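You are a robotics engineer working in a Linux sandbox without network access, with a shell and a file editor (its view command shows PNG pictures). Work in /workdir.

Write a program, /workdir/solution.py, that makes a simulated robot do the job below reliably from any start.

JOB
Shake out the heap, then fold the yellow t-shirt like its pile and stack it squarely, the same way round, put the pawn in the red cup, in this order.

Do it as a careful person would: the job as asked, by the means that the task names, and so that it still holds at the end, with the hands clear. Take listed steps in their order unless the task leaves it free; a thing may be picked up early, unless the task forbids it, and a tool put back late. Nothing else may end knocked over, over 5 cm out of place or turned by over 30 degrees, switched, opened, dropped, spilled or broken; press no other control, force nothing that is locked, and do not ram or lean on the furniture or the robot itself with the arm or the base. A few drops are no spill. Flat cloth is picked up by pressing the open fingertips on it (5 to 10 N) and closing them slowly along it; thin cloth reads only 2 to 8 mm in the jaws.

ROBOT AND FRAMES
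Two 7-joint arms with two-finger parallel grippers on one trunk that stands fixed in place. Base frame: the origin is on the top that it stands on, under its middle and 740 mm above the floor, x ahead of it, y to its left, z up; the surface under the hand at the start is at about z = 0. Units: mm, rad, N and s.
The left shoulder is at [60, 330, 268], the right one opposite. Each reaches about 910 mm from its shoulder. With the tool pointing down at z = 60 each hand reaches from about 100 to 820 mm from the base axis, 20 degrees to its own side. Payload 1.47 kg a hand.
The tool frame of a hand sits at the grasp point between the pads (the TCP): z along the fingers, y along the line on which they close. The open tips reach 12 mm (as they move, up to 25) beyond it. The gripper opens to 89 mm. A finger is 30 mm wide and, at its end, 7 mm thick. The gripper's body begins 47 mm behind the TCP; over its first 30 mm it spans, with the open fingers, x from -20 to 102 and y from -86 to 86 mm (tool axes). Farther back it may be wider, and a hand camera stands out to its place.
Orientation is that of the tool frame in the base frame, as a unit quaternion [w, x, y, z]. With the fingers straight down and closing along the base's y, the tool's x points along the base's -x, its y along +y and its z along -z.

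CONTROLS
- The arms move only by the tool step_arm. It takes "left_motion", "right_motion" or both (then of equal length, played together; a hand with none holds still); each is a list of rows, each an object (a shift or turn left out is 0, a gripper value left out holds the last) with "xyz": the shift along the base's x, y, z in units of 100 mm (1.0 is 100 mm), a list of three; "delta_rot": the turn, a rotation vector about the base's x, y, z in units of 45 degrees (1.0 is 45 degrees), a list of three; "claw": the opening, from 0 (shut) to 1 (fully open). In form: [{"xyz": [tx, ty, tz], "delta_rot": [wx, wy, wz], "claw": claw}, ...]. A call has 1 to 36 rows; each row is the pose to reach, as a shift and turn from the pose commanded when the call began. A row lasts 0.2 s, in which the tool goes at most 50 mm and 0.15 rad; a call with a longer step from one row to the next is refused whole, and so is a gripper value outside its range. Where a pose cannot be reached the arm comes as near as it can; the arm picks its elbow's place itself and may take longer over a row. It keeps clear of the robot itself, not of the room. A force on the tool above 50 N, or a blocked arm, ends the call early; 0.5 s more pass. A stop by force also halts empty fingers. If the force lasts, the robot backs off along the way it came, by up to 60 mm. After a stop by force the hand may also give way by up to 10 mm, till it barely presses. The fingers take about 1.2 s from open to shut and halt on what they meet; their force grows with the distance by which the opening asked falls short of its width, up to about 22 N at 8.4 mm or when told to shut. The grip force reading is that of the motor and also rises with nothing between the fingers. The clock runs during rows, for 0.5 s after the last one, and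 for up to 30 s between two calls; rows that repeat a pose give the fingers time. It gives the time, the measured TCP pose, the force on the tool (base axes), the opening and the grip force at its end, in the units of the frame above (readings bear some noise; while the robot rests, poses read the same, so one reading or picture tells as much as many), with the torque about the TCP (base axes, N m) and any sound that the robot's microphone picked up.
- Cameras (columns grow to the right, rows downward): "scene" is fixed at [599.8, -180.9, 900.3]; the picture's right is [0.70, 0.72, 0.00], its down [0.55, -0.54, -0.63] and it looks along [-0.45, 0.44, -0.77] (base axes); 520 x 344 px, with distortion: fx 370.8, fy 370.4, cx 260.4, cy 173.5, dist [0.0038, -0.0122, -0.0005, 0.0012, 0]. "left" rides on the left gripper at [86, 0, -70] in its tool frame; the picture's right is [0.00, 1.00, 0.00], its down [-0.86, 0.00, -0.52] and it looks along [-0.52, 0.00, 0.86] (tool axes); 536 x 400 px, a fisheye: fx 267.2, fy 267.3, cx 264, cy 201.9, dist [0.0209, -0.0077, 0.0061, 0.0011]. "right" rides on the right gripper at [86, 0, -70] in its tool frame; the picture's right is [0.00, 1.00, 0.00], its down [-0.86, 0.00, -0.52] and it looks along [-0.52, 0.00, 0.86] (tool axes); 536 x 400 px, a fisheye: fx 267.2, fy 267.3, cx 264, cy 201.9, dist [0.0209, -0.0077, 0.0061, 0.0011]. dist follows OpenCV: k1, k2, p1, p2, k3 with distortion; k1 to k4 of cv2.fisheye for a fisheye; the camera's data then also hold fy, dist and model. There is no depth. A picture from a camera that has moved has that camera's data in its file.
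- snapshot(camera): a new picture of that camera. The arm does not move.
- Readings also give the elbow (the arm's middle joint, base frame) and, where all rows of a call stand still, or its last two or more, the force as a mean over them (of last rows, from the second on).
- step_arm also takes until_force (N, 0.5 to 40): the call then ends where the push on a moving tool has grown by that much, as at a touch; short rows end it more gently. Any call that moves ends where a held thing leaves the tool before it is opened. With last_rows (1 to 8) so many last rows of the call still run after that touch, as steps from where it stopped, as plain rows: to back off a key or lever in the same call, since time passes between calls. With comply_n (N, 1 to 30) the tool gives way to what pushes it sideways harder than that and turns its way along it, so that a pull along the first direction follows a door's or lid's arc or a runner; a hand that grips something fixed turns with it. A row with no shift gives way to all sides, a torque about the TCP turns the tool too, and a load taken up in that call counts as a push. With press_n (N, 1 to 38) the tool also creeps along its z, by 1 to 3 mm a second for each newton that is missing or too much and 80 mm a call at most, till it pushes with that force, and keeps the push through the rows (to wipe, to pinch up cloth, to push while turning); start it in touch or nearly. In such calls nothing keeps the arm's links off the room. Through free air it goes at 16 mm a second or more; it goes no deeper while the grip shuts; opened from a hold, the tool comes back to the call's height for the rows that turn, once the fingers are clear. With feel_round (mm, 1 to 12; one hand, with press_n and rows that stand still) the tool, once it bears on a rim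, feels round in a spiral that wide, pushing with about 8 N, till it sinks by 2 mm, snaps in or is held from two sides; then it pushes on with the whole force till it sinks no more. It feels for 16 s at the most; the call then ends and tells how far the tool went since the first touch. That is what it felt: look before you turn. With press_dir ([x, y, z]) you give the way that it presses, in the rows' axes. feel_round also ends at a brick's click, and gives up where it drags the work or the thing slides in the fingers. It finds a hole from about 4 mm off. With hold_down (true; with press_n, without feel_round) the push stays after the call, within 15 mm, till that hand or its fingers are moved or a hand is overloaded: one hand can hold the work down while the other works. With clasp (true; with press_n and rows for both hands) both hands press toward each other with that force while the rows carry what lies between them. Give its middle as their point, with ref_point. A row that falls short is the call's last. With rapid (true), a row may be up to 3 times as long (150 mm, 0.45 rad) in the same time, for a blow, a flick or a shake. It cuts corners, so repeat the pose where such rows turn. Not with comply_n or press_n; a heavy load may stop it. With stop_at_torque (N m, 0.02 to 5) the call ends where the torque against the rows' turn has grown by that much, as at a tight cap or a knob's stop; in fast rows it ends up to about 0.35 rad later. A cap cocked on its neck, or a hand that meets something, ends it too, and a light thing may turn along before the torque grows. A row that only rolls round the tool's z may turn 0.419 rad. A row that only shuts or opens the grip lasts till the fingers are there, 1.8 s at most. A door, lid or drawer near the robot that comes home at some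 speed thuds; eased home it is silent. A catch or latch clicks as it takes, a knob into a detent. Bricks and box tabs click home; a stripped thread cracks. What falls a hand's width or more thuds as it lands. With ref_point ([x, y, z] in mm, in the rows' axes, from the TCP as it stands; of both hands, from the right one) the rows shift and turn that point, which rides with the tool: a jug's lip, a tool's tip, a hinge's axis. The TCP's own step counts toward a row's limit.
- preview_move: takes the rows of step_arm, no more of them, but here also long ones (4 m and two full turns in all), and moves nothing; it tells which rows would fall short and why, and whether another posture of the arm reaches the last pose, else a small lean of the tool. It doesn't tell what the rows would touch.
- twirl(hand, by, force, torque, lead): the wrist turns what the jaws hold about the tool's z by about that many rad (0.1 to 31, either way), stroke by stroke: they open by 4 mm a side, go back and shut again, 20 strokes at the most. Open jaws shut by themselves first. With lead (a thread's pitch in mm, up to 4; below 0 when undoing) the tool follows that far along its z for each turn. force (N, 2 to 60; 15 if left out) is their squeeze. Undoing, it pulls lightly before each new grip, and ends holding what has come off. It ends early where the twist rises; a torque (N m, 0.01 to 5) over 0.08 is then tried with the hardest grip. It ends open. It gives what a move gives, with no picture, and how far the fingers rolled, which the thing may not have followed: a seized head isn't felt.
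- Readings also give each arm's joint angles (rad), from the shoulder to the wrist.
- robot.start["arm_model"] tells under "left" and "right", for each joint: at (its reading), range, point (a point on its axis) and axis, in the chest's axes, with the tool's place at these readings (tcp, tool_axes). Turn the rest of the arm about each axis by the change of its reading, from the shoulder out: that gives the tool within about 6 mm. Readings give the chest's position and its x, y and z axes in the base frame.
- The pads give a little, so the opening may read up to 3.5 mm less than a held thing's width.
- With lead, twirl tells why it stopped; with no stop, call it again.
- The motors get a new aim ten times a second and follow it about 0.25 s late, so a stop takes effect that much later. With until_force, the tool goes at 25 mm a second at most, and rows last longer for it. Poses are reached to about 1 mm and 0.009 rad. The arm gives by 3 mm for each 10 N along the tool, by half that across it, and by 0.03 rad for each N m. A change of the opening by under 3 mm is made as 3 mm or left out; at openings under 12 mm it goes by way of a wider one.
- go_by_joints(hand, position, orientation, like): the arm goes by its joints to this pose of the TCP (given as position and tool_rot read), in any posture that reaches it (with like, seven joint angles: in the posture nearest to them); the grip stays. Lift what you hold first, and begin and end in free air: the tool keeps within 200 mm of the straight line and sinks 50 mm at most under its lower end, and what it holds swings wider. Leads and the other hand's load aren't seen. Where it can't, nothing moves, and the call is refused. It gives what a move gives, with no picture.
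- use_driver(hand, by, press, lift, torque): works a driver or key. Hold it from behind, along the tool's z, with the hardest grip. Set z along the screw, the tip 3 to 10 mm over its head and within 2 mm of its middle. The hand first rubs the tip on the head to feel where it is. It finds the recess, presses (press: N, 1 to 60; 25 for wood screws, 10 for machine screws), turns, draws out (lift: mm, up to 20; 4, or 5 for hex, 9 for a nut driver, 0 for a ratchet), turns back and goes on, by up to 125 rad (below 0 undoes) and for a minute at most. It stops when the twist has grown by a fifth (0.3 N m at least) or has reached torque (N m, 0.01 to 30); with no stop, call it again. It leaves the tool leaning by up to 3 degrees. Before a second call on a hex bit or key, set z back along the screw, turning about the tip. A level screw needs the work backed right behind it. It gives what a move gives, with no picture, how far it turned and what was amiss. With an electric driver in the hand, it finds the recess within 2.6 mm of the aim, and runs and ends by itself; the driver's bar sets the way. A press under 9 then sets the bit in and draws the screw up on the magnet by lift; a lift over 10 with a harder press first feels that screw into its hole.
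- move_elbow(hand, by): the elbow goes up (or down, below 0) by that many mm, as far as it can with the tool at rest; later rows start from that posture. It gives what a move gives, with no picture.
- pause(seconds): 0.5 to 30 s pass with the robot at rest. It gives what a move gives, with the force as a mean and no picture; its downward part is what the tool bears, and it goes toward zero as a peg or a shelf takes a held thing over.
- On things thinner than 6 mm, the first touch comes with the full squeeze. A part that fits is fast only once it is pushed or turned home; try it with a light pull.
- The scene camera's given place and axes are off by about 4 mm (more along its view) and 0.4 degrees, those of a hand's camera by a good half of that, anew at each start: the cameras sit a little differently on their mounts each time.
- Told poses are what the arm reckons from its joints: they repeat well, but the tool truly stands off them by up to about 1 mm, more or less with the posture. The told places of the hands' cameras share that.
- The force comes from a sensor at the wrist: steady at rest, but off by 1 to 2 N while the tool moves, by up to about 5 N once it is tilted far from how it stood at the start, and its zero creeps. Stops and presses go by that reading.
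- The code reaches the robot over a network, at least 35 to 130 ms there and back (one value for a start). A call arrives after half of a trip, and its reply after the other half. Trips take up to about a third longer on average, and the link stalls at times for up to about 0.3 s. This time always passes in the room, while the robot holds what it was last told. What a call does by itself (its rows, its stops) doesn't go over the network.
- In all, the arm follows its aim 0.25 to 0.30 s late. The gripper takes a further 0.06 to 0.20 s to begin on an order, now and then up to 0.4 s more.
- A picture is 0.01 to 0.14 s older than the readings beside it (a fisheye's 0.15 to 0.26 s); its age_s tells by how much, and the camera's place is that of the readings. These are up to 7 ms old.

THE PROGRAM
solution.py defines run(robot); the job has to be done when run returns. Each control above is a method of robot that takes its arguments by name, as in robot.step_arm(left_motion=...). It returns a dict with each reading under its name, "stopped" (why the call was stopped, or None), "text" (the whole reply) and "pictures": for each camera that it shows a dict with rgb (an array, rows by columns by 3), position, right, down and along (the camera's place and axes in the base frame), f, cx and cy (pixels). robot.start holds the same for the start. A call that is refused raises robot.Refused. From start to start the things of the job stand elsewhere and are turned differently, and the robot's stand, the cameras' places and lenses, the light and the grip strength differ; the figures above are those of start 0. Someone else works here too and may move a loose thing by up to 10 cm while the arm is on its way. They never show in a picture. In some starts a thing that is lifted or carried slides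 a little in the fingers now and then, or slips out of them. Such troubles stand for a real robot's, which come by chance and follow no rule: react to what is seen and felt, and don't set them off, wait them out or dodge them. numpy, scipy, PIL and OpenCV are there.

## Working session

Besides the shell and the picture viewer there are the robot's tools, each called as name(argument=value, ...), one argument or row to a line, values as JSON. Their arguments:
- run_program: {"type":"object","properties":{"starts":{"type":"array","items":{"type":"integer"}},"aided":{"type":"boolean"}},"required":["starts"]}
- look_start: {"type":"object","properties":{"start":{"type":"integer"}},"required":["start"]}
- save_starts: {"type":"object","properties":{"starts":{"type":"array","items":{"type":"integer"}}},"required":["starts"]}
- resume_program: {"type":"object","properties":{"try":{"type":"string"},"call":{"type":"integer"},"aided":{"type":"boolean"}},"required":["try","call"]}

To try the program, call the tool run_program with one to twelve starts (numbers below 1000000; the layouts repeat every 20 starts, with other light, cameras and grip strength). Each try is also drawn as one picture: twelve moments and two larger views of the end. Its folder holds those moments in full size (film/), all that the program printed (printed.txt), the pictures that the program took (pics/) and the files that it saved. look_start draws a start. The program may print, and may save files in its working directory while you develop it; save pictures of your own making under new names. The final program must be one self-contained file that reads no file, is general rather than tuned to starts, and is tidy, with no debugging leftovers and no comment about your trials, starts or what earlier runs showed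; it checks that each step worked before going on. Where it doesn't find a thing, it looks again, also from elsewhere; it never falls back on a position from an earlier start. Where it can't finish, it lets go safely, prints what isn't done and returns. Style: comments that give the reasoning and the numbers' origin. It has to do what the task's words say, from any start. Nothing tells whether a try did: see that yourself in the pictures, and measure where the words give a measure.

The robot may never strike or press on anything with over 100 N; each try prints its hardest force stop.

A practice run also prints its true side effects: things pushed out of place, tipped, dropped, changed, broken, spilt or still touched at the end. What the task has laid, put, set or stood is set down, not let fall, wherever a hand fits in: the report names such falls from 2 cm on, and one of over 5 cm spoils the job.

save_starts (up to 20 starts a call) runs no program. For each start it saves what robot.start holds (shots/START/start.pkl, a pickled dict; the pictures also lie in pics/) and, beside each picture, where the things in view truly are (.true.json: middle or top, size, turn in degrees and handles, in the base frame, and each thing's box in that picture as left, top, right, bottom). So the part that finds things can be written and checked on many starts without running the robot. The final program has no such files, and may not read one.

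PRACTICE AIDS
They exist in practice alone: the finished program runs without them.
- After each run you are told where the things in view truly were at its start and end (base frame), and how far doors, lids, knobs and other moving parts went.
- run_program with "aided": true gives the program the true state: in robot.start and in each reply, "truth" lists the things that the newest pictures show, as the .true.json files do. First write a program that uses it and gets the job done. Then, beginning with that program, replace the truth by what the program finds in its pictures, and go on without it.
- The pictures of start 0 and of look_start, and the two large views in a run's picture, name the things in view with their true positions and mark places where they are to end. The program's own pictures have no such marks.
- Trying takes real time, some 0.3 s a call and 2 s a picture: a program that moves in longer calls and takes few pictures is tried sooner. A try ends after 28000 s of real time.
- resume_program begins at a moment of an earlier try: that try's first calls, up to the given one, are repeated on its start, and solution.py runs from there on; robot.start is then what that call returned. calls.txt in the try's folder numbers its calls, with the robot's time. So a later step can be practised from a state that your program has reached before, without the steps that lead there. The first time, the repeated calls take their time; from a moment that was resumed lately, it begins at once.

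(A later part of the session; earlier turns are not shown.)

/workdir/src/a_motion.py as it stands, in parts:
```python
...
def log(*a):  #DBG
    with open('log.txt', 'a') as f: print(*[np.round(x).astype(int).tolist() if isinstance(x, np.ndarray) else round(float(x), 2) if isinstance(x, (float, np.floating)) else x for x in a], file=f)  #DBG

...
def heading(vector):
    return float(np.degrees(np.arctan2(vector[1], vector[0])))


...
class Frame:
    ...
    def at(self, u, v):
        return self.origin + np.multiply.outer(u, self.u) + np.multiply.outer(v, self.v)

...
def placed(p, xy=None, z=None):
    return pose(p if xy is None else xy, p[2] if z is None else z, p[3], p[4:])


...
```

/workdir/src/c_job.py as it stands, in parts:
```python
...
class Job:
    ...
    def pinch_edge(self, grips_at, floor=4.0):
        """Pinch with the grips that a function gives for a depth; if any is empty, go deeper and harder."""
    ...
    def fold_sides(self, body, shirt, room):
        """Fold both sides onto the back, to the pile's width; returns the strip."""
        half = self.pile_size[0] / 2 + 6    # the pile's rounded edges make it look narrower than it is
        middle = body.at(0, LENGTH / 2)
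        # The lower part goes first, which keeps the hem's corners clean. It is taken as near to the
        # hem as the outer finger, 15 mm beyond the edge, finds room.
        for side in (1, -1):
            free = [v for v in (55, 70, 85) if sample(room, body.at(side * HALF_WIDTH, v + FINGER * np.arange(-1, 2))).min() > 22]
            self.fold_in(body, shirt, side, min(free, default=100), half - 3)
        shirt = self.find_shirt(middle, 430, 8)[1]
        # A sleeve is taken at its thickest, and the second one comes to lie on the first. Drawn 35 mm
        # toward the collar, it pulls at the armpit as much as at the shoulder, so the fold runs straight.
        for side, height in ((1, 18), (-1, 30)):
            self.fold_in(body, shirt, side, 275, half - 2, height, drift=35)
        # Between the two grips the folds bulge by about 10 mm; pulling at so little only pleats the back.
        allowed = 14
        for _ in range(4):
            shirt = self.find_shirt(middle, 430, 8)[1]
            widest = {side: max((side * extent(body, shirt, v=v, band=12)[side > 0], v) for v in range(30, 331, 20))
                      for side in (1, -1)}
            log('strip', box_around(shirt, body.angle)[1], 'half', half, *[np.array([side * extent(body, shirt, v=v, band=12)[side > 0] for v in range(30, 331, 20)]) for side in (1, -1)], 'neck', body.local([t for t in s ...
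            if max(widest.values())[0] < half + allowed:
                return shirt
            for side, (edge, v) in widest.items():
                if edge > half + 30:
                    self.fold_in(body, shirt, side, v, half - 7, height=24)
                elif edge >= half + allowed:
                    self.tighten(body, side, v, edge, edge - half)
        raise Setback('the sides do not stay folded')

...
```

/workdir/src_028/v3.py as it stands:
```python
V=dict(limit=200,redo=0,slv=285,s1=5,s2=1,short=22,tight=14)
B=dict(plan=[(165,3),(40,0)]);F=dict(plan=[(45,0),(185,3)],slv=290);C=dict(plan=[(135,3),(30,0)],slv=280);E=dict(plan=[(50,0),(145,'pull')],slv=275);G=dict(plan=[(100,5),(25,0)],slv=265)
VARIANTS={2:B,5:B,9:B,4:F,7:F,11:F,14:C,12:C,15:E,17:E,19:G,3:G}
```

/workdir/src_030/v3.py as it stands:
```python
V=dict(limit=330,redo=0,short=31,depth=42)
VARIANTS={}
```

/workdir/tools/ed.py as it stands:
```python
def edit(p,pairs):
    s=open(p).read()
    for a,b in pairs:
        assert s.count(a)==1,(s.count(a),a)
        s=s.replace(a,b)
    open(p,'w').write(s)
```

```bash
cd /workdir; for d in runs/032_start21[0-6]; do echo == $d; head -1 $d/log.txt; grep -A6 -E "^fold_in .* 275" $d/log.txt | cut -c1-130 | head -14; done | head -70; ls runs/032_start210 | head; grep -n "def fold_in" -A22 src_030/c_job.py; ls
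```

```text
== runs/032_start210
START 1 {'limit': 0, 'slimit': 190, 'pawn': 0, 'lowv': 55, 'lows': 3, 'drop': 0, 'slv': 275, 'rise': 20}
fold_in 1 275 edge 166.66
[92] t=172.2 r=591 swing R[548, -113, 124, -1, 0, 0] F[0, 0, 0] o=88.9 q=[0.6, 0.3, -0.2, 1.9, 0.1, 0.9, 0.4]  
[93] t=173.8 r=595 pinch R[547, -113, 5, -1, 0, 0] F[0, 0, 1] o=29.7 q=[0.6, 0.5, -0.2, 2.0, 0.2, 0.7, 0.3]  
[94] t=176.4 r=612 pinch R[548, -127, 4, -1, 0, 0] F[1, 0, 6] o=3.8 q=[0.6, 0.5, -0.2, 2.0, 0.2, 0.6, 0.3]  
[95] t=179.0 r=631 fold_in R[564, -250, 15, -1, 0, 0] F[0, 0, 0] o=2.4 q=[0.4, 0.4, -0.3, 2.1, 0.2, 0.7, 0.0]  
[96] t=181.2 r=642 release R[564, -259, 74, -1, 0, 0] F[0, 0, 0] o=29.7 q=[0.4, 0.3, -0.3, 2.1, 0.1, 0.8, 0.1]  
fold_in -1 275 edge 167.55
[97] t=182.6 r=646 swing R[524, -346, 100, -1, 0, 0] F[0, 0, 0] o=29.7 q=[-0.0, 0.1, -0.0, 2.2, -0.0, 0.8, -0.0]  
[98] t=184.4 r=647 swing R[544, -432, 124, -1, 0, 0] F[0, 0, 0] o=29.7 q=[-0.1, 0.2, -0.1, 2.1, 0.0, 0.9, -0.2]  
[99] t=186.1 r=652 pinch R[543, -433, 5, -1, 0, 0] F[0, 0, 2] o=29.7 q=[-0.2, 0.4, -0.0, 2.1, 0.0, 0.6, -0.2]  
[100] t=188.1 r=667 pinch R[544, -419, 4, -1, 0, 0] F[0, -2, 5] o=3.1 q=[-0.2, 0.4, 0.0, 2.2, 0.0, 0.6, -0.2]  
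[101] t=191.5 r=698 fold_in R[564, -304, 26, -1, 0, 0] F[0, 0, 0] o=3.1 q=[-0.0, 0.4, 0.1, 2.1, -0.0, 0.7, 0.1]  
[102] t=193.8 r=713 release R[564, -295, 87, -1, 0, 0] F[0, 0, 0] o=30.1 q=[-0.0, 0.3, 0.1, 2.1, -0.0, 0.8, 0.1]  
== runs/032_start211
START 7 {'limit': 0, 'slimit': 190, 'pawn': 0, 'lowv': 55, 'lows': 3, 'drop': 0, 'slv': 275, 'rise': 0}
fold_in 1 275 edge 167.05
[69] t=129.2 r=469 swing R[542, -83, 124, 1, 0, 0] F[0, 0, 0] o=88.3 q=[0.3, 0.3, 0.2, 1.9, -0.1, 1.0, 0.5]  
[70] t=130.8 r=473 pinch R[541, -83, 5, 1, 0, 0] F[0, 0, 1] o=30.4 q=[0.3, 0.5, 0.2, 2.0, -0.2, 0.7, 0.6]  
[71] t=132.9 r=487 pinch R[543, -96, 3, 1, 0, 0] F[-1, 1, 6] o=2.8 q=[0.3, 0.5, 0.2, 2.0, -0.2, 0.7, 0.5]  
[72] t=135.6 r=501 fold_in R[542, -224, 14, 1, 0, 0] F[0, 0, 1] o=2.8 q=[0.1, 0.4, 0.1, 2.2, -0.1, 0.6, 0.3]  
[73] t=137.7 r=510 release R[542, -232, 75, 1, 0, 0] F[0, 0, 0] o=30.1 q=[0.0, 0.2, 0.2, 2.1, -0.0, 0.8, 0.2]  
fold_in -1 275 edge 167.03
[74] t=139.1 r=513 swing R[546, -403, 125, 1, 0, 0] F[0, 0, 0] o=30.1 q=[-0.2, 0.2, 0.0, 2.1, -0.0, 0.9, -0.2]  
[75] t=140.8 r=517 pinch R[547, -403, 4, 1, 0, 0] F[0, 0, 1] o=30.1 q=[-0.2, 0.4, 0.0, 2.2, -0.0, 0.6, -0.2]  
[76] t=143.4 r=532 pinch R[548, -388, 2, 1, 0, 0] F[-1, 0, 6] o=3.7 q=[-0.1, 0.4, 0.0, 2.2, -0.0, 0.6, -0.1]  
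[77] t=146.1 r=547 fold_in R[543, -273, 27, 1, 0, 0] F[0, 0, 0] o=3.7 q=[0.0, 0.3, 0.1, 2.2, -0.1, 0.6, 0.1]  
[78] t=148.4 r=556 release R[542, -264, 87, 1, 0, 0] F[0, -1, 0] o=29.4 q=[0.0, 0.2, 0.1, 2.1, -0.0, 0.8, 0.1]  
[79] t=149.8 r=560 rise R[542, -264, 119, 1, 0, 0] F[0, 0, 0] o=88.7 q=[0.0, 0.2, 0.1, 2.1, -0.0, 0.9, 0.1]  
== runs/032_start214
START 14 {'limit': 0, 'slimit': 190, 'pawn': 0, 'lowv': 55, 'lows': 3, 'drop': 0, 'slv': 275, 'rise': 20}
fold_in 1 275 edge 163.09
[69] t=131.8 r=448 swing R[536, -93, 124, 2, 0, 0] F[0, 0, 0] o=88.9 q=[0.2, 0.3, 0.3, 1.9, -0.1, 0.9, 0.5]  
[70] t=133.5 r=452 pinch R[537, -92, 6, 2, 0, 0] F[-1, 1, 3] o=29.7 q=[0.3, 0.5, 0.2, 2.0, -0.2, 0.7, 0.6]  
[71] t=135.5 r=465 pinch R[538, -106, 5, 2, 0, 0] F[0, 2, 7] o=3.1 q=[0.2, 0.5, 0.2, 2.0, -0.2, 0.6, 0.5]  
[72] t=139.0 r=497 fold_in R[560, -224, 14, 2, 0, 0] F[0, 0, 2] o=2.8 q=[0.0, 0.4, 0.2, 2.1, -0.1, 0.6, 0.3]  
[73] t=141.8 r=514 release R[560, -232, 74, 2, 0, 0] F[0, 0, 0] o=30.1 q=[0.0, 0.3, 0.2, 2.1, -0.1, 0.8, 0.2]  
fold_in -1 275 edge 165.06
[74] t=142.9 r=515 swing R[544, -320, 99, 2, 0, 0] F[0, 0, 0] o=30.1 q=[0.0, 0.2, 0.0, 2.1, 0.0, 0.8, -0.0]  
[75] t=144.0 r=516 swing R[547, -406, 124, 2, 0, 0] F[0, 0, 1] o=30.1 q=[-0.1, 0.2, -0.1, 2.1, 0.0, 0.9, -0.2]  
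[76] t=145.7 r=520 pinch R[546, -407, 4, 2, 0, 0] F[0, 0, 2] o=30.1 q=[-0.2, 0.4, 0.0, 2.2, -0.0, 0.6, -0.2]  
[77] t=147.7 r=533 pinch R[547, -393, 3, 2, 0, 0] F[0, -1, 7] o=3.1 q=[-0.1, 0.4, 0.0, 2.2, -0.0, 0.6, -0.2]  
[78] t=150.5 r=549 fold_in R[561, -279, 26, 2, 0, 0] F[0, 0, 0] o=3.1 q=[0.0, 0.4, 0.1, 2.1, -0.0, 0.7, 0.1]  
[79] t=152.8 r=557 release R[561, -270, 87, 2, 0, 0] F[0, 0, 0] o=30.1 q=[0.0, 0.3, 0.1, 2.1, -0.0, 0.8, 0.1]  
== runs/032_start215
START 17 {'limit': 0, 'slimit': 190, 'pawn': 0, 'lowv': 55, 'lows': 3, 'drop': 0, 'slv': 275, 'rise': 0}
fold_in 1 275 edge 183.59
[66] t=128.6 r=475 swing R[542, 16, 124, -1, 0, 0] F[-1, 0, 1] o=88.7 q=[0.7, 0.5, -0.1, 1.6, 0.0, 1.0, 0.6]  
[67] t=130.3 r=478 pinch R[543, 15, 5, -1, 0, 0] F[-1, 0, 2] o=30.4 q=[0.7, 0.7, -0.0, 1.7, 0.0, 0.8, 0.6]  
[68] t=132.3 r=490 pinch R[543, 1, 4, 0, 0, 0] F[-1, 2, 6] o=3.6 q=[0.6, 0.6, -0.0, 1.8, 0.0, 0.7, 0.6]  
[69] t=135.9 r=528 fold_in R[540, -159, 14, -1, 0, 0] F[-1, 1, 0] o=3.2 q=[0.4, 0.4, -0.1, 2.1, 0.1, 0.6, 0.3]  
[70] t=138.2 r=545 release R[539, -168, 74, -1, 0, 0] F[-1, 0, -1] o=30.4 q=[0.4, 0.3, -0.1, 2.1, 0.0, 0.8, 0.3]  
fold_in -1 275 edge 170.63
[71] t=139.6 r=546 swing R[539, -325, 124, -1, 0, 0] F[-1, 0, 0] o=30.4 q=[0.0, 0.1, -0.0, 2.1, 0.0, 0.9, 0.0]  
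[72] t=141.2 r=550 pinch R[540, -325, 4, 0, 0, 0] F[-1, 0, 0] o=30.4 q=[0.0, 0.4, -0.0, 2.2, 0.0, 0.6, 0.0]  
[73] t=143.2 r=562 pinch R[542, -312, 2, 0, 0, 0] F[0, -2, 6] o=2.9 q=[0.1, 0.4, -0.0, 2.2, 0.0, 0.6, 0.0]  
[74] t=145.9 r=577 fold_in R[539, -185, 26, 0, 0, 0] F[-1, 0, 0] o=2.5 q=[0.2, 0.4, 0.1, 2.1, -0.0, 0.7, 0.3]  
[75] t=147.9 r=586 release R[538, -176, 87, 0, 0, 0] F[-1, 0, 0] o=29.6 q=[0.2, 0.3, 0.1, 2.1, -0.0, 0.8, 0.3]  
[76] t=149.3 r=590 rise R[538, -176, 120, 0, 0, 0] F[-1, 1, 0] o=88.7 q=[0.2, 0.2, 0.1, 2.0, -0.0, 0.9, 0.3]  
== runs/032_start216
START 6 {'limit': 0, 'slimit': 190, 'pawn': 0, 'lowv': 55, 'lows': 3, 'drop': 0, 'slv': 275, 'rise': 20}
fold_in 1 275 edge 159.15
[72] t=139.2 r=470 swing R[590, 93, 123, 1, 0, 0] F[0, 0, 0] o=88.8 q=[0.7, 0.8, 0.0, 1.0, 0.0, 1.3, 0.6]  
[73] t=140.9 r=475 pinch R[590, 93, 5, 1, 0, 0] F[0, 0, 2] o=30.0 q=[0.7, 1.0, 0.0, 1.2, -0.0, 1.0, 0.7]  
[74] t=142.9 r=488 pinch R[591, 80, 5, 1, 0, 0] F[0, 1, 6] o=3.6 q=[0.7, 0.9, 0.0, 1.2, -0.0, 1.0, 0.6]  
[75] t=145.6 r=504 fold_in R[612, -31, 14, 1, 0, 0] F[0, 0, 2] o=3.3 q=[0.5, 0.8, -0.0, 1.5, 0.0, 0.9, 0.5]  
[76] t=147.8 r=514 release R[612, -40, 74, 1, 0, 0] F[0, 0, 0] o=30.4 q=[0.5, 0.6, -0.0, 1.5, 0.0, 1.0, 0.5]  
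fold_in -1 275 edge 149.29
[77] t=149.0 r=517 swing R[593, -121, 99, 1, 0, 0] F[0, 0, -1] o=30.4 q=[0.6, 0.5, -0.3, 1.8, 0.2, 0.9, 0.2]  
calls.txt
film
film.png
log.txt
pics
printed.txt
solution.py
v002_survey.json
v002_survey.png
v005_pile.json
438:    def fold_in(self, body, shirt, side, v, line, height=14.0):
439-        """Turn the edge of one side, taken at v, over the line at u = `line`, and let go at that height."""
440-        arms = self.arms
441-        inward = -side * body.u
442-        edge = side * extent(body, shirt, v=v, band=12)[side > 0]
443-        log('fold_in', side, v, 'edge', edge)  #DBG
444-        if edge < line + 22:
445-            return
446-        p = arms.stance('right', [body.at(side * edge, v), body.at(0, v)], heading(inward))[1]
447-        depth = self.pinch_edge(lambda depth: {'right': (placed(p, body.at(side * (edge - depth), v)), inward)})
448-        start = arms.now('right')
449-        first, last = side * body.local(start)[0], 2 * line - (edge - depth)
450-        radius = (first - last) / 2
451-        # Over an arc a little flatter than a half circle, so that the rest is never dragged.
452-        arc = [placed(start, body.at(side * (last + radius * (1 + np.cos(turn))), v),
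453-                      6 + 0.9 * radius * np.sin(turn) + (height - 6) * turn / np.pi)
454-               for turn in np.radians([35, 70, 105, 140, 180])]
455-        arms.go({'right': arc}, step=22)
456-        self.release({'right': inward}, sweep=15 if v > ARMPIT else 30, up=8 if v > ARMPIT else 3)
457-
458-    def tighten(self, body, side, v, edge, excess):
459-        """Draw a flap further in where its fold bulges: a pinch from above takes only the flap."""
460-        arms = self.arms
dev
pics
runs
shots
solution.py
src
src_023
src_024
src_028
src_030
start0
tools
view
```

```bash
cd /workdir; cat src/b_vision.py; cat src/v3.py
```

```text
# ---------------------------------------------------------------- seeing

CELL = 2.0
GRID = np.stack(np.meshgrid(np.arange(0, 850, CELL), np.arange(-850, 850, CELL), indexing='ij'), -1)
# The part of a hand camera's picture that its own open fingers and palm cover, in pixels.
BLIND = np.array([[0, 400], [0, 345], [85, 300], [135, 232], [170, 232], [192, 290], [178, 348],
                  [356, 348], [342, 290], [364, 232], [398, 232], [450, 300], [536, 345], [536, 400]])

# The shirt as measured lying flat: u across it, v from the hem to the neck.
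HALF_WIDTH, ARMPIT, LENGTH, CUFF = 143.0, 222.0, 380.0, 80.0
FLAT_AREA = 110000.0
BODY = np.array([[HALF_WIDTH, 0], [HALF_WIDTH, ARMPIT], [HALF_WIDTH, 325], [125, 343], [48, LENGTH], [0, 370]])
BODY = np.vstack([BODY, BODY[-2::-1] * [-1, 1]])
SLEEVES = np.array([[185, 215], [225, 290], [125, 345], [-125, 345], [-225, 290], [-185, 215]], float)
# Its kite print: from the teal quarter to the red one is 41 degrees right of the way to the collar.
KITE_SLANT = 41.0
PAWN_WIDTH, PAWN_HEIGHT, CUP_HEIGHT = 24.0, 46.0, 58.0


def project(picture, points):
    """Pixels at which points show in a fisheye picture."""
    offset = np.asarray(points, float) - picture['position']
    x, y, z = offset @ picture['right'], offset @ picture['down'], offset @ picture['along']
    radius = np.hypot(x, y) + 1e-9
    angle = np.arctan2(radius, z)
    bent = angle * np.polyval([*picture['dist'][3::-1], 1], angle ** 2)
    scale = np.where(angle < 1.3, bent, 9) / radius
    return np.stack([picture['f'] * x * scale + picture['cx'], picture['fy'] * y * scale + picture['cy']], -1)


def cells(points):
    return (np.asarray(points, float)[..., :2] - GRID[0, 0]) / CELL


def sample(field, points):
    return ndimage.map_coordinates(field, np.moveaxis(cells(points), -1, 0), order=1, mode='nearest')


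def hull_region(points):
    mask = np.zeros(GRID.shape[:2], np.uint8)
    cv2.fillConvexPoly(mask, cv2.convexHull(np.round(cells(points)[:, ::-1]).astype(np.int32)), 1)
    return mask > 0


def near(point, radius):
    return np.linalg.norm(GRID - point[:2], axis=2) < radius


def morph(mask, operation, size):
    width = 2 * int(size / CELL / 2) + 1
    disc = cv2.getStructuringElement(cv2.MORPH_ELLIPSE, (width, width))
    return cv2.morphologyEx(mask.astype(np.uint8), operation, disc) > 0


def blobs(mask, least=0.0):
    """The connected parts of at least that many square mm, largest first."""
    labels, _ = ndimage.label(mask)
    areas = np.bincount(labels.ravel())[1:] * CELL ** 2
    return [labels == index + 1 for index in np.argsort(-areas) if areas[index] >= least]


def area(mask):
    return mask.sum() * CELL ** 2


def outside_by(mask):
    """Distance from the mask's outline, negative within it."""
    return (ndimage.distance_transform_edt(~mask) - ndimage.distance_transform_edt(mask)) * CELL


def middle_of(mask):
    """The point that lies deepest within the mask."""
    return GRID.reshape(-1, 2)[np.argmin(outside_by(mask))]


def along_edges(corners, spacing=12.0):
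    return np.vstack([np.linspace(a, b, max(2, int(norm(b - a) / spacing)), endpoint=False)
                      for a, b in zip(corners[:-1], corners[1:])])


# The lines that a flat shirt's outline follows; not at the sleeves, which lie as they fall.
FLAT_OUTLINE = np.vstack([along_edges(BODY[3:8]), along_edges(np.vstack([BODY[-2:], BODY[:2]]))])


class View:
    """A hand camera's picture, redrawn from straight above on the plane at height z."""

    def __init__(self, picture, z=4.0):
        self.picture, self.z, self.eye = picture, z, np.array(picture['position'], float)
        usable = np.zeros(picture['rgb'].shape[:2], np.uint8)
        cv2.circle(usable, (int(picture['cx']), int(picture['cy'])), 285, 1, -1)
        cv2.fillPoly(usable, [BLIND], 0)
        usable[:2] = usable[:, :2] = usable[:, -2:] = 0
        pixels = project(picture, np.dstack([GRID, np.full(GRID.shape[:2], z)])).astype(np.float32)
        self.seen = cv2.remap(usable, pixels, None, cv2.INTER_NEAREST) > 0
        smooth = cv2.GaussianBlur(picture['rgb'].astype(np.float32), (0, 0), 0.7)
        rgb = cv2.remap(smooth, pixels, None, cv2.INTER_LINEAR) + 1
        # The pale table sets the white, which takes out the light and the camera's colour cast.
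        around = rgb[self.seen & near(self.eye, 450)]
        table = around[(around[:, 2] > 0.55 * around[:, 0]) & (around[:, 0] > 0.7 * around[:, 1])
                       & (around.min(1) > 50)]
        self.rgb = rgb / np.median(table if len(table) else rgb.reshape(-1, 3), 0)
        r, g, b = np.moveaxis(self.rgb, 2, 0)
        # The cloth has g/r 0.8 and b/r 0.3; the limits lie halfway to the table and to red.
        self.yellow = self.seen & (b < 0.62 * r) & (g > 0.62 * r) & (g < r) & (r > 0.12)
        self.red = self.seen & (g < 0.55 * r) & (b < 0.6 * r) & (r > 0.2)
        self.teal = self.seen & (g > 1.3 * r) & (b > g) & (g > 0.15)
        self.wood = self.seen & (b > 0.38 * r) & (b < 0.78 * r) & (b < 0.88 * g) & (g > 0.65 * r) & (g < 0.97 * r) & (r > 0.2)
        self.pale = self.seen & (np.abs(g / r - 1) < 0.2) & (np.abs(b / r - 1) < 0.3) & (r > 0.3)

    def is_cloth(self, patch):
        """Taken as a whole, the shirts have (g - b) / r near 0.48; wood and orange paint stay under 0.33."""
        r, g, b = np.median(self.rgb[patch], 0)
        return g - b > 0.39 * r

    def shows_all(self, patch):
        return self.seen[morph(patch, cv2.MORPH_DILATE, 8)].all()

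    def cast(self, points, z):
        """Where points at height z show in this view."""
        return self.eye[:2] + (points - self.eye[:2]) * (self.eye[2] - self.z) / (self.eye[2] - z)

    def kites(self):
        """A frame for each whole kite print: its middle, and the way to the collar."""
        found = []
        for spot in blobs(self.teal, 120):
            teal = GRID[spot].mean(0)
            red = self.red & near(teal, 50)
            if area(spot) < 1200 and 100 < area(red) < 1000 and self.yellow[near(teal, 70)].mean() > 0.45:
                red = GRID[red].mean(0)
                found.append(Frame((teal + red) / 2, wrap(heading(red - teal) + KITE_SLANT)))
        return found


def fit_outline(mask, outline):
    """The frame that lays the outline's points best on the mask's edge, and their misses."""
    field, middle = outside_by(mask), GRID[mask].mean(0)

    def misses(guess):
        return sample(field, Frame(guess, guess[2]).at(*outline.T))

    guesses = [[*(middle - back * unit(angle)), angle] for angle in range(0, 360, 10) for back in (140, 165, 190)]
    guesses.sort(key=lambda guess: np.abs(misses(guess)).mean())
    fits = [optimize.least_squares(misses, guess, loss='soft_l1', f_scale=3, x_scale=[1, 1, 0.3])
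            for guess in guesses[:8]]
    best = min(fits, key=lambda fit: fit.cost)
    return Frame(best.x, wrap(best.x[2])), np.abs(best.fun)


def box_around(mask, angle):
    """The frame of the smallest box round the mask, turned nearest to `angle`, and its size."""
    points = GRID[mask]
    turn = cv2.minAreaRect(points.astype(np.float32))[2]
    frame = Frame((0, 0), angle + wrap(turn - angle, 45))
    low, high = frame.local(points).min(0), frame.local(points).max(0)
    return Frame(frame.at(*(low + high) / 2), frame.angle), high - low + CELL


def extent(frame, mask, u=None, v=None, band=10.0):
    """Where the mask begins and ends on the line at that u or at that v."""
    local = frame.local(GRID[mask])
    across = 0 if v is None else 1
    line = local[np.abs(local[:, across] - (u if v is None else v)) < band, 1 - across]
    if not len(line):
        raise Setback('the cloth is not where it was left')
    return line.min(), line.max()


def far_wall(view):
    """The x at which the pale table ends ahead of the robot."""
    band = np.abs(GRID[0, :, 1] - view.eye[1]) < 250
    table = GRID[view.pale[:, band].mean(1) > 0.3, 0, 0]
    if not len(table):
        raise Setback('the table cannot be made out')
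    return table.max()


def room_beside(view, shirt, wall):
    """The distance of each place from the nearest thing on the table other than the shirt."""
    return outside_by(morph(view.seen & ~view.pale & ~shirt & (GRID[..., 0] < wall - 10), cv2.MORPH_OPEN, 20))


def height_from(sightings):
    """The height at which the rays of two (view, point in it) meet best."""
    (one, a), (other, b) = sightings
    slope_a, slope_b = ((view.eye[:2] - point) / (view.eye[2] - view.z) for view, point in sightings)
    apart = (a + slope_a * (other.z - one.z)) - b
    closing = slope_a - slope_b
    return other.z - apart @ closing / (closing @ closing)


def box_corners(frame, half):
    return frame.at(half[0] * np.array([-1, 1, 1, -1]), half[1] * np.array([-1, -1, 1, 1]))


def folded_in(view):
    """All yellow cloth, and the kite of a folded shirt: the nearest with cloth all round it (or None)."""
    cloth = ndimage.binary_fill_holes(view.yellow)
    kites = [kite for kite in view.kites() if cloth[hull_region(box_corners(kite, (65, 75)))].mean() > 0.97]
    return cloth, min(kites, key=lambda kite: norm(kite.origin - view.eye[:2]), default=None)


def fit_folded(mask, kite):
    """The frame and size of a folded shirt, from its kite and the straight parts of its outline."""
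    field = outside_by(mask)
    run = np.linspace(-1, 1, 12)
    one = np.ones_like(run)

    def misses(guess):
        frame, half_u, half_v = Frame(guess, guess[2]), guess[3] / 2, guess[4] / 2
        # Both sides, the fold, and the back of the neck, which lies 10 mm under the collar's tips.
        u = np.r_[half_u * one, -half_u * one, 0.6 * half_u * run, 25 * run]
        v = np.r_[0.65 * half_v * run, 0.65 * half_v * run, -half_v * one, (half_v - 10) * one]
        return np.r_[sample(field, frame.at(u, v)), 3 * frame.local(kite.origin)[0]]

    best = optimize.least_squares(misses, [*kite.origin, kite.angle, 170, 190], loss='soft_l1', f_scale=2).x
    return Frame(best, best[2]), best[3:]


def tip_at(mask, point):
    """A point on the cloth's edge, and the way from there into the cloth."""
    inward = GRID[mask & near(point, 45)].mean(0) - point
    return point, inward / norm(inward)


def tips_of(mask):
    """The cloth's tips, those that stick out farthest and are most pointed first."""
    points = GRID[mask & ~morph(mask, cv2.MORPH_ERODE, 4)]
    cover = cv2.GaussianBlur(mask.astype(np.float32), (0, 0), 15 / CELL)
    score = np.linalg.norm(points - GRID[mask].mean(0), axis=1) - 300 * sample(cover, points)
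    tips = []
    for point in points[np.argsort(-score)]:
        if all(norm(point - other) > 60 for other, _ in tips):
            tips.append(tip_at(mask, point))
    return tips


def straight_edges(mask, length, slack):
    """Straight stretches of the outline that run from one corner to the next, the clearest first.

    Each is a frame at its middle, with v pointing into the cloth, and its length and flaws in mm.
    """
    contours, _ = cv2.findContours(mask.astype(np.uint8), cv2.RETR_EXTERNAL, cv2.CHAIN_APPROX_NONE)
    ring = max(contours, key=len)[:, 0, ::-1] * CELL + GRID[0, 0]
    ring = ndimage.gaussian_filter1d(ring, 1.0, axis=0, mode='wrap')
    run = np.r_[0, np.cumsum(np.linalg.norm(np.roll(ring, -1, 0) - ring, axis=1))]
    ring = np.stack([np.interp(np.arange(0, run[-1], 2.0), run[:-1], axis) for axis in ring.T], 1)
    back, ahead = np.roll(ring, 10, 0) - ring, np.roll(ring, -10, 0) - ring      # 20 mm each way
    turn = wrap(np.degrees(np.arctan2(*ahead.T[::-1]) - np.arctan2(*-back.T[::-1])))
    hand = np.sign(turn.sum())      # which way round the outline runs
    turn *= hand
    corners = np.flatnonzero((turn > 35) & (turn == ndimage.maximum_filter1d(turn, 15, mode='wrap')))
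    found = []
    for first in corners:
        for last in corners:
            span = norm(ring[last] - ring[first])
            if abs(span - length) < slack:
                frame = Frame((ring[first] + ring[last]) / 2, wrap(heading(ring[last] - ring[first]) + 90 * hand))
                bow = frame.local(np.roll(ring, -first, 0)[:(last - first) % len(ring)])[:, 1]
                bluntness = np.maximum(0, 80 - turn[[first, last]]).sum() / 10
                found.append((frame, span, 2 * bow.std() + bluntness + 0.2 * abs(span - length)))
    return sorted(found, key=lambda edge: edge[2])


def farthest(mask, score):
    """The cloth's tip at which a function of the place is greatest."""
    points = GRID[mask]
    return tip_at(mask, points[np.argmax(score(points))])


def trailing(view, jaws):
    """How far yellow cloth shows behind the line between two hands."""
    local = jaws.local(GRID[morph(view.yellow, cv2.MORPH_OPEN, 6) & near(jaws.origin, 130)])
    return -local[np.abs(local[:, 0]) < 85, 1].min(initial=0)


def pawns_in(view):
    """Small wooden things that stand alone on the table, most pawn-sized first.

    Each is its middle and the way in which it points if it has fallen over, else None.
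    """
    # The blurred edge of yellow cloth and the sheen on a red wall look like wood.
    large = blobs(view.yellow, 4000) + [morph(spot, cv2.MORPH_DILATE, 20) for spot in blobs(view.red, 1500)]
    free = ~morph(np.any(large + [~view.seen], axis=0), cv2.MORPH_DILATE, 12)
    found = []
    for spot in blobs(morph(view.wood & free, cv2.MORPH_OPEN, 6), 200):
        middle = GRID[spot].mean(0)
        ring = near(middle, 50) & ~near(middle, 34) & free
        solid = view.wood[near(middle, 5)].all()    # a reel's wooden end has a hole
        sharp = norm(middle - view.eye[:2]) < 0.9 * view.eye[2]
        # Seen from above it is 24 mm across; seen aslant, up to 60 mm long.
        if solid and sharp and area(spot) < 1500 and ring.any() and not spot[ring].any() and view.pale[ring].mean() > 0.7:
            foot = GRID[near(middle, PAWN_WIDTH / 2)]
            upright = hull_region(np.vstack([view.cast(foot, 0), view.cast(foot, PAWN_HEIGHT)]))
            long_way = heading(np.linalg.eigh(np.cov(GRID[spot].T))[1][:, 1])
            found.append((abs(np.log(area(spot) / 600)), middle, long_way if area(spot & ~upright) > 220 else None))
    return [entry[1:] for entry in sorted(found, key=lambda entry: entry[0])]


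def holds_pawn(view, cup):
    return area(morph(view.wood & near(cup, 38), cv2.MORPH_OPEN, 6)) > 120


def cups_in(view):
    """The middle of the rim of each large red thing, for a view at the rim's height."""
    found = []
    for spot in blobs(morph(view.red, cv2.MORPH_CLOSE, 8), 2500):
        if not view.shows_all(spot):
            continue
        # Only the half of the outline that faces away from the camera is sure to be the rim.
        outline = cv2.convexHull(GRID[spot].astype(np.float32))[:, 0]
        outline = along_edges(np.vstack([outline, outline[:1]]), 3.0)
        outline = outline[sample(outside_by(spot), outline) < 3]
        middle = GRID[spot].mean(0)
        away = middle - view.eye[:2]
        if norm(away) > 40:
            outline = outline[(outline - middle) @ away / norm(away) > -10]
        fit = optimize.least_squares(lambda c: np.linalg.norm(outline - c[:2], axis=1) - c[2],
                                     [*middle, 45], loss='soft_l1').x
        if 30 < fit[2] < 65:
            found.append(fit[:2])
    return found
V=dict(limit=0,slimit=200,pawn=1)
VARIANTS={}
```

```bash
cd /workdir; grep -n "def fold_in" -A20 runs/032_start210/solution.py; grep -n "fold_in(" runs/032_start210/solution.py; for d in runs/032_*; do head -1 $d/log.txt | cut -c1-150; grep -E "ROOM|^wall" $d/log.txt;  grep -A4 -E "^fold_in 1 275" $d/log.txt | grep -E "fold_in R" | cut -c1-80; done
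```

```text
1153:    def fold_in(self, body, shirt, side, v, line, height=14.0, drift=0.0):
1154-        """Turn one side's edge, taken at v, over the line u = `line`; let go at that height and at v + `drift`."""
1155-        arms = self.arms
1156-        inward = -side * body.u
1157-        edge = side * extent(body, shirt, v=v, band=12)[side > 0]
1158-        log('fold_in', side, v, 'edge', edge)  #DBG
1159-        if edge < line + 22:
1160-            return
1161-        p = arms.stance('right', [body.at(side * edge, v), body.at(0, v)], heading(inward))[1]
1162-        depth = self.pinch_edge(lambda depth: {'right': (placed(p, body.at(side * (edge - depth), v)), inward)})
1163-        start = arms.now('right')
1164-        first, last = side * body.local(start)[0], 2 * line - (edge - depth)
1165-        radius = (first - last) / 2
1166-        # Over an arc a little flatter than a half circle, so that the rest is never dragged.
1167-        arc = [placed(start, body.at(side * (last + radius * (1 + np.cos(turn))), v + drift * turn / np.pi),
1168-                      6 + 0.9 * radius * np.sin(turn) + (height - 6) * turn / np.pi)
1169-               for turn in np.radians([35, 70, 105, 140, 180])]
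1170-        arms.go({'right': arc}, step=22)
1171-        self.release({'right': inward}, sweep=15 if v > ARMPIT else 30, up=8 if v > ARMPIT else 3)
1172-
1173-    def tighten(self, body, side, v, edge, excess):
1153:    def fold_in(self, body, shirt, side, v, line, height=14.0, drift=0.0):
1190:            self.fold_in(body, shirt, side, V['lowv'], half - V['lows'], drift=V['drop'])
1194:            self.fold_in(body, shirt, side, V['slv'], half - slack, height, V['rise'])
1206:                    self.fold_in(body, shirt, side, v, half - 7, height=24)
START 1 {'limit': 0, 'slimit': 190, 'pawn': 0, 'lowv': 55, 'lows': 3, 'drop': 0, 'slv': 275, 'rise': 20}
wall 678.0 lane -185.0 1.75
[91] t=170.5 r=610 fold_in R[560, -161, 14, 0, 0, 0] F[0, 0, 0] o=1.7 q=[0.6, 0.
START 13 {'limit': 0, 'slimit': 190, 'pawn': 0, 'lowv': 55, 'lows': 3, 'drop': 0, 'slv': 275, 'rise': 0}
wall 682.0 lane -185.0 1.75
[71] t=142.1 r=505 fold_in R[544, -154, 15, 0, 0, 0] F[0, 0, 1] o=4.0 q=[0.1, 0.
START 1 {'limit': 0, 'slimit': 190, 'pawn': 0, 'lowv': 55, 'lows': 3, 'drop': 0, 'slv': 275, 'rise': 20}
wall 730.0 lane -180.0 1.5
[70] t=138.9 r=472 fold_in R[607, -161, 15, -1, 0, 0] F[0, 0, 1] o=3.6 q=[0.3, 0
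START 0 {'limit': 0, 'slimit': 190, 'pawn': 0, 'lowv': 55, 'lows': 3, 'drop': 0, 'slv': 275, 'rise': 0}
wall 730.0 lane -50.0 5.0
[75] t=145.7 r=505 fold_in R[595, -24, 14, 0, 0, 0] F[0, 0, 0] o=3.1 q=[0.5, 0.7
START 6 {'limit': 0, 'slimit': 190, 'pawn': 0, 'lowv': 55, 'lows': 3, 'drop': 0, 'slv': 275, 'rise': 20}
wall 728.0 lane -180.0 1.5
[70] t=142.1 r=539 fold_in R[615, -148, 13, 1, 0, 0] F[0, 0, 0] o=2.0 q=[0.3, 0.
START 1 {'limit': 0, 'slimit': 190, 'pawn': 0, 'lowv': 55, 'lows': 3, 'drop': 0, 'slv': 275, 'rise': 20}
wall 678.0 lane -270.0 6.0
[95] t=179.0 r=631 fold_in R[564, -250, 15, -1, 0, 0] F[0, 0, 0] o=2.4 q=[0.4, 0
START 7 {'limit': 0, 'slimit': 190, 'pawn': 0, 'lowv': 55, 'lows': 3, 'drop': 0, 'slv': 275, 'rise': 0}
wall 682.0 lane -250.0 5.0
[72] t=135.6 r=501 fold_in R[542, -224, 14, 1, 0, 0] F[0, 0, 1] o=2.8 q=[0.1, 0.
START 14 {'limit': 0, 'slimit': 190, 'pawn': 0, 'lowv': 55, 'lows': 3, 'drop': 0, 'slv': 275, 'rise': 20}
wall 678.0 lane -260.0 5.5
[72] t=139.0 r=497 fold_in R[560, -224, 14, 2, 0, 0] F[0, 0, 2] o=2.8 q=[0.0, 0.
START 17 {'limit': 0, 'slimit': 190, 'pawn': 0, 'lowv': 55, 'lows': 3, 'drop': 0, 'slv': 275, 'rise': 0}
wall 680.0 lane -165.0 0.75
[69] t=135.9 r=528 fold_in R[540, -159, 14, -1, 0, 0] F[-1, 1, 0] o=3.2 q=[0.4, 
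START 6 {'limit': 0, 'slimit': 190, 'pawn': 0, 'lowv': 55, 'lows': 3, 'drop': 0, 'slv': 275, 'rise': 20}
wall 728.0 lane -55.0 4.75
[75] t=145.6 r=504 fold_in R[612, -31, 14, 1, 0, 0] F[0, 0, 2] o=3.3 q=[0.5, 0.8
START 5 {'limit': 0, 'slimit': 190, 'pawn': 0, 'lowv': 55, 'lows': 3, 'drop': 0, 'slv': 275, 'rise': 0}
wall 680.0 lane -165.0 0.75
[71] t=135.9 r=490 fold_in R[541, -147, 15, 0, 0, 0] F[0, 0, 1] o=2.8 q=[0.4, 0.
START 12 {'limit': 0, 'slimit': 190, 'pawn': 0, 'lowv': 55, 'lows': 3, 'drop': 0, 'slv': 275, 'rise': 0}
wall 682.0 lane -295.0 7.25
[75] t=145.2 r=520 fold_in R[544, -280, 15, 0, 0, 0] F[0, 0, 1] o=1.9 q=[0.4, 0.
```

```bash
cd /workdir; grep -n -E "^V=|^VARIANTS|def start_no" -A2 runs/032_start210/solution.py | cut -c1-400; sed -n 1183,1196p runs/032_start210/solution.py; for d in runs/032_*; do echo "$d $(head -1 $d/log.txt | grep -o "'rise.*")"; grep -E "^strip|^packet|^placed|SETB" $d/log.txt | cut -c1-250; done
```

```text
690:V=dict(limit=0,slimit=190,pawn=0,lowv=55,lows=3,drop=0,slv=275,rise=0)
691:VARIANTS={**{k:dict(rise=20) for k in (2,6,14,1)},**{k:dict(rise=38) for k in (4,9,15,18)},**{k:dict(rise=30,drop=-12,lowv=70) for k in (11,16,19,10)}}
692-
693-
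--
1553:def start_no(robot):
1554-    K={(390.0, 39.7, 317.5): 0, (379.3, -94.8, 310.5): 1, (356.8, -162.6, 351.6): 2, (461.8, -26.8, 344.0): 3, (459.7, -48.6, 350.3): 4, (424.3, -184.2, 301.8): 5, (462.3, 24.3, 357.4): 6, (433.3, -162.2, 271.0): 7, (384.3, -76.4, 375.9): 8, (461.5, -34.5, 355.0): 9, (376.5, -108.9, 337.2): 10, (366.7, -137.4, 352.1): 11, (365.9, -139.7, 341.3): 12, (372.8, -119.0, 298.1): 13, (441.6, -138.1,
1555-    p=np.array(robot.start['right_position'])

    def fold_sides(self, body, shirt):
        """Fold both sides onto the back, to the pile's width; returns the strip."""
        half = self.pile_size[0] / 2 + 6    # the pile's rounded edges make it look narrower than it is
        middle = body.at(0, LENGTH / 2)
        # The lower part goes first, which keeps the hem's corners clean.
        for side in (1, -1):
            self.fold_in(body, shirt, side, V['lowv'], half - V['lows'], drift=V['drop'])
        shirt = self.find_shirt(middle, 430, 8)[1]
        # A sleeve is taken at its thickest, and the second one comes to lie on the first.
        for side, height, slack in ((1, 18, 5), (-1, 30, 1)):
            self.fold_in(body, shirt, side, V['slv'], half - slack, height, V['rise'])
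        # Between the two grips the folds bulge by about 10 mm; pulling at so little only pleats the back.
        allowed = 14
runs/032_start201 'rise': 20}
strip [181, 388] half 88.52 [88, 90, 92, 92, 92, 94, 94, 94, 94, 94, 94, 94, 96, 94, 94, 91] [70, 72, 74, 78, 82, 82, 84, 84, 82, 82, 82, 82, 82, 82, 82, 81] neck [-10, 371]
packet [551, -178] 0.0 [190, 204] 0.86
packet [506, -148] 45.88 [181, 198] 0.91
placed [-83, -103] [98, 85] [15, -14] -2.2 size [166, 190]
runs/032_start202 'rise': 0}
strip [192, 386] half 88.32 [80, 84, 88, 89, 89, 89, 87, 87, 86, 84, 82, 80, 80, 78, 75, 73] [94, 96, 97, 97, 99, 99, 101, 101, 102, 102, 100, 98, 96, 96, 95, 93] neck [11, 362]
packet [557, -181] -0.0 [204, 200] 0.83
packet [516, -162] 46.01 [201, 199] 0.83
placed [-90, -95] [108, 93] [-8, -3] -2.95 size [165, 189]
SETBACK the shirt sticks out over the pile
runs/032_start204 'rise': 20}
strip [180, 383] half 89.25 [81, 81, 81, 81, 82, 82, 80, 80, 79, 79, 80, 80, 80, 78, 77, 75] [89, 91, 91, 91, 92, 94, 96, 96, 95, 95, 93, 94, 98, 98, 98, 97] neck [4, 366]
packet [606, -189] -1.79 [180, 194] 0.9
packet [567, -163] 45.0 [180, 192] 0.91
placed [-86, -100] [93, 93] [-9, -20] -4.71 size [166, 189]
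runs/032_start206 'rise': 0}
strip [194, 380] half 87.79 [90, 92, 94, 96, 98, 98, 98, 98, 94, 92, 90, 88, 86, 86, 82, 80] [86, 88, 88, 90, 94, 94, 94, 90, 88, 86, 84, 82, 80, 80, 78, 74] neck [4, 356]
packet [600, -49] -2.12 [200, 194] 0.84
packet [567, -125] 53.13 [195, 193] 0.85
placed [-86, -89] [96, 102] [4, 5] 5.03 size [165, 187]
runs/032_start209 'rise': 20}
strip [185, 379] half 88.48 [92, 92, 93, 95, 95, 93, 93, 90, 88, 88, 88, 89, 91, 95, 95, 78] [84, 84, 85, 87, 87, 87, 88, 88, 86, 84, 85, 83, 83, 83, 84, 84] neck [4, 366]
packet [609, -176] 1.43 [187, 196] 0.89
packet [562, -156] 46.85 [182, 193] 0.91
placed [-88, -94] [100, 91] [4, -4] -4.06 size [166, 189]
runs/032_start210 'rise': 20}
strip [176, 384] half 89.23 [76, 78, 80, 82, 85, 85, 85, 87, 88, 88, 86, 86, 87, 87, 87, 85] [79, 82, 84, 86, 86, 85, 85, 87, 87, 84, 82, 82, 82, 81, 83, 83] neck [2, 368]
packet [564, -270] -0.0 [174, 194] 0.9
packet [510, -188] 41.73 [173, 195] 0.9
placed [-82, -92] [85, 96] [4, -3] 1.56 size [166, 188]
runs/032_start211 'rise': 0}
strip [196, 385] half 88.49 [80, 84, 88, 92, 93, 95, 95, 93, 92, 90, 90, 87, 87, 85, 81, 78] [90, 90, 94, 97, 99, 99, 97, 92, 94, 94, 92, 89, 87, 85, 82, 78] neck [7, 362]
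packet [541, -241] -0.0 [204, 200] 0.82
packet [517, -169] 47.82 [197, 200] 0.84
placed [-88, -89] [97, 98] [2, 6] 0.34 size [165, 188]
runs/032_start214 'rise': 20}
strip [178, 383] half 88.52 [84, 84, 86, 86, 86, 86, 85, 85, 86, 85, 85, 84, 83, 81, 78, 79] [91, 90, 88, 85, 85, 85, 85, 84, 84, 83, 81, 81, 81, 80, 81, 79] neck [2, 368]
packet [553, -251] 6.79 [174, 197] 0.91
packet [509, -175] 45.88 [169, 193] 0.92
placed [-84, -90] [82, 105] [2, 2] -2.75 size [164, 188]
runs/032_start215 'rise': 0}
strip [180, 388] half 88.08 [81, 82, 86, 90, 92, 92, 92, 90, 87, 85, 83, 81, 81, 78, 76, 72] [87, 87, 86, 86, 86, 86, 86, 86, 85, 85, 85, 85, 83, 82, 80, 78] neck [7, 368]
packet [542, -160] -0.0 [182, 202] 0.85
packet [511, -156] 42.27 [179, 201] 0.86
placed [-81, -99] [91, 90] [-2, -4] -3.16 size [166, 188]
runs/032_start216 'rise': 20}
strip [176, 386] half 88.47 [82, 84, 84, 81, 81, 82, 82, 81, 81, 81, 80, 78, 79, 79, 78, 78] [88, 88, 89, 91, 92, 92, 92, 91, 91, 90, 88, 87, 89, 87, 86, 86] neck [4, 369]
packet [596, -68] 0.0 [182, 202] 0.89
packet [561, -138] 51.19 [176, 204] 0.9
placed [-86, -97] [94, 94] [-2, -6] -7.5 size [165, 188]
runs/032_start218 'rise': 0}
strip [192, 386] half 88.75 [81, 83, 87, 89, 91, 91, 90, 92, 92, 90, 88, 88, 84, 80, 78, 76] [87, 87, 93, 97, 98, 98, 98, 94, 92, 92, 90, 88, 86, 86, 84, 82] neck [3, 368]
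packet [550, -167] 0.0 [192, 202] 0.84
packet [509, -156] 49.9 [189, 200] 0.86
placed [-89, -99] [98, 90] [-10, -8] -6.77 size [166, 189]
runs/032_start219 'rise': 0}
strip [192, 378] half 88.39 [80, 80, 84, 88, 90, 91, 91, 91, 91, 91, 89, 87, 83, 79, 77, 74] [88, 88, 90, 94, 96, 99, 99, 99, 99, 97, 95, 95, 95, 93, 92, 92] neck [1, 362]
packet [552, -304] -3.9 [198, 198] 0.85
packet [516, -212] 40.6 [194, 200] 0.85
placed [-94, -92] [98, 93] [-8, 4] -0.7 size [165, 189]
```

```bash
cd /workdir; cat > tools/t_body.py <<'EOF'
import sys,re,ast,numpy as np
for d in sys.argv[1:]:
    L=open(d+'/log.txt').read().split('\n')
    m=[l for l in L if l.startswith('mount')]
    idx=[i for i,l in enumerate(L) if l.startswith('fold_in')]
    if not idx: continue
    i=max(k for k in range(idx[0]) if L[k].startswith('spread'))
    j=max(k for k in range(i) if 'snap' in L[k])
    t=ast.literal_eval(L[j][L[j].index('{'):])
    o=np.array(ast.literal_eval(re.search(r"whole (\[.*?\])",L[i]).group(1)))
    c=np.array(t['own_corners'])[:,:2]
    hem=c[np.argsort(c[:,0])[:2]].mean(0)
    print(d[-8:], 'origin-hem',np.round(o-hem,1),'neck y-origin y', t['neck'][1]-o[1], m[0] if m else '')
EOF
python3 tools/t_body.py runs/032_* ; echo; python3 tools/t_body.py runs/033_*; grep -h "^pile" runs/033_start220/log.txt runs/033_start239/log.txt
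```

```text
start201 origin-hem [-7.5  9.5] neck y-origin y -3 
start202 origin-hem [-2.5  7. ] neck y-origin y 14 
start204 origin-hem [-6.   7.5] neck y-origin y 2 
start206 origin-hem [0.5 8. ] neck y-origin y 3 
start209 origin-hem [-9.5 12. ] neck y-origin y 9 
start210 origin-hem [-4.  3.] neck y-origin y -1 
start211 origin-hem [-3.   9.5] neck y-origin y 11 
start214 origin-hem [-4.5  9. ] neck y-origin y 14 
start215 origin-hem [-5.5  1.5] neck y-origin y 7 
start216 origin-hem [-1.5 -3.5] neck y-origin y 13 
start218 origin-hem [-3.  4.] neck y-origin y 6 
start219 origin-hem [-4. 10.] neck y-origin y -4 

start220 origin-hem [-8.5  5.5] neck y-origin y 15 mount right 150 -0.9 6.49 24776.0 24796.0
start222 origin-hem [-5.5  9.5] neck y-origin y 9 mount right 150 -2.62 0.87 24652.0 24688.0
start223 origin-hem [-8.5  5.5] neck y-origin y 0 mount right 150 0.91 1.38 24904.0 24968.0
start224 origin-hem [-4.   4.5] neck y-origin y 3 mount right 150 2.35 -0.8 24816.0 24904.0
start226 origin-hem [-5.5  6. ] neck y-origin y 2 mount right 150 -0.62 1.64 24640.0 24712.0
start229 origin-hem [-4.   5.5] neck y-origin y 17 mount right 150 2.42 -2.08 24828.0 24900.0
start231 origin-hem [-4.  7.] neck y-origin y 16 mount right 150 0.97 3.14 24824.0 24772.0
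start233 origin-hem [-7.5 13.5] neck y-origin y 1 mount right 150 -0.44 -1.56 24820.0 24868.0
start234 origin-hem [-5.   9.5] neck y-origin y 2 mount right 150 -0.22 1.34 24988.0 24884.0
start235 origin-hem [-6.   3.5] neck y-origin y 6 mount right 150 0.36 1.08 25132.0 25132.0
start236 origin-hem [-3.  7.] neck y-origin y 1 mount right 150 -0.48 0.81 24464.0 24608.0
start239 origin-hem [-9.5  4.5] neck y-origin y 25 mount right 150 5.47 4.16 25008.0 25016.0
pile [395, 291] 23.24 [166, 190] 32.28 kite [395, 291] 24.97 ([399, 292, 30], 24.0)
pile [336, -3] -19.07 [165, 189] 37.64 kite [336, -4] -17.71 ([330, -2, 30], -19.0)
```

```bash
cd /workdir; cat > /tmp/e.py <<'EOF'
import sys; sys.path.insert(0,'tools')
from ed import edit
edit('src/c_job.py',[
("[body.at(side * edge, v), body.at(0, v)], heading(inward))[1]\n        depth = self.pinch_edge(lambda depth: {'right': (placed(p, body.at(side * (edge - depth), v)), inward)})",
 "[body.at(side * edge, v), body.at(0, v + drift)], heading(inward))[1]\n        depth = self.pinch_edge(lambda depth: {'right': (placed(p, body.at(side * (edge - depth), v)), inward)})"),
("Drawn 35 mm\n","Drawn 20 mm\n"),
("height, drift=35)","height, drift=20)"),
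])
EOF
python3 /tmp/e.py; python3 tools/mk.py src/a_motion.py src/b_vision.py src/v3.py src/c_job.py; python3 -c "import ast;ast.parse(open('solution.py').read())"; grep -n "drift" solution.py
```

```text
1196:    def fold_in(self, body, shirt, side, v, line, height=14.0, drift=0.0):
1197:        """Turn one side's edge, taken at v, over the line u = `line`; let go at that height and at v + `drift`."""
1204:        p = arms.stance('right', [body.at(side * edge, v), body.at(0, v + drift)], heading(inward))[1]
1210:        arc = [placed(start, body.at(side * (last + radius * (1 + np.cos(turn))), v + drift * turn / np.pi),
1240:            self.fold_in(body, shirt, side, 275, half - 2, height, drift=20)
```

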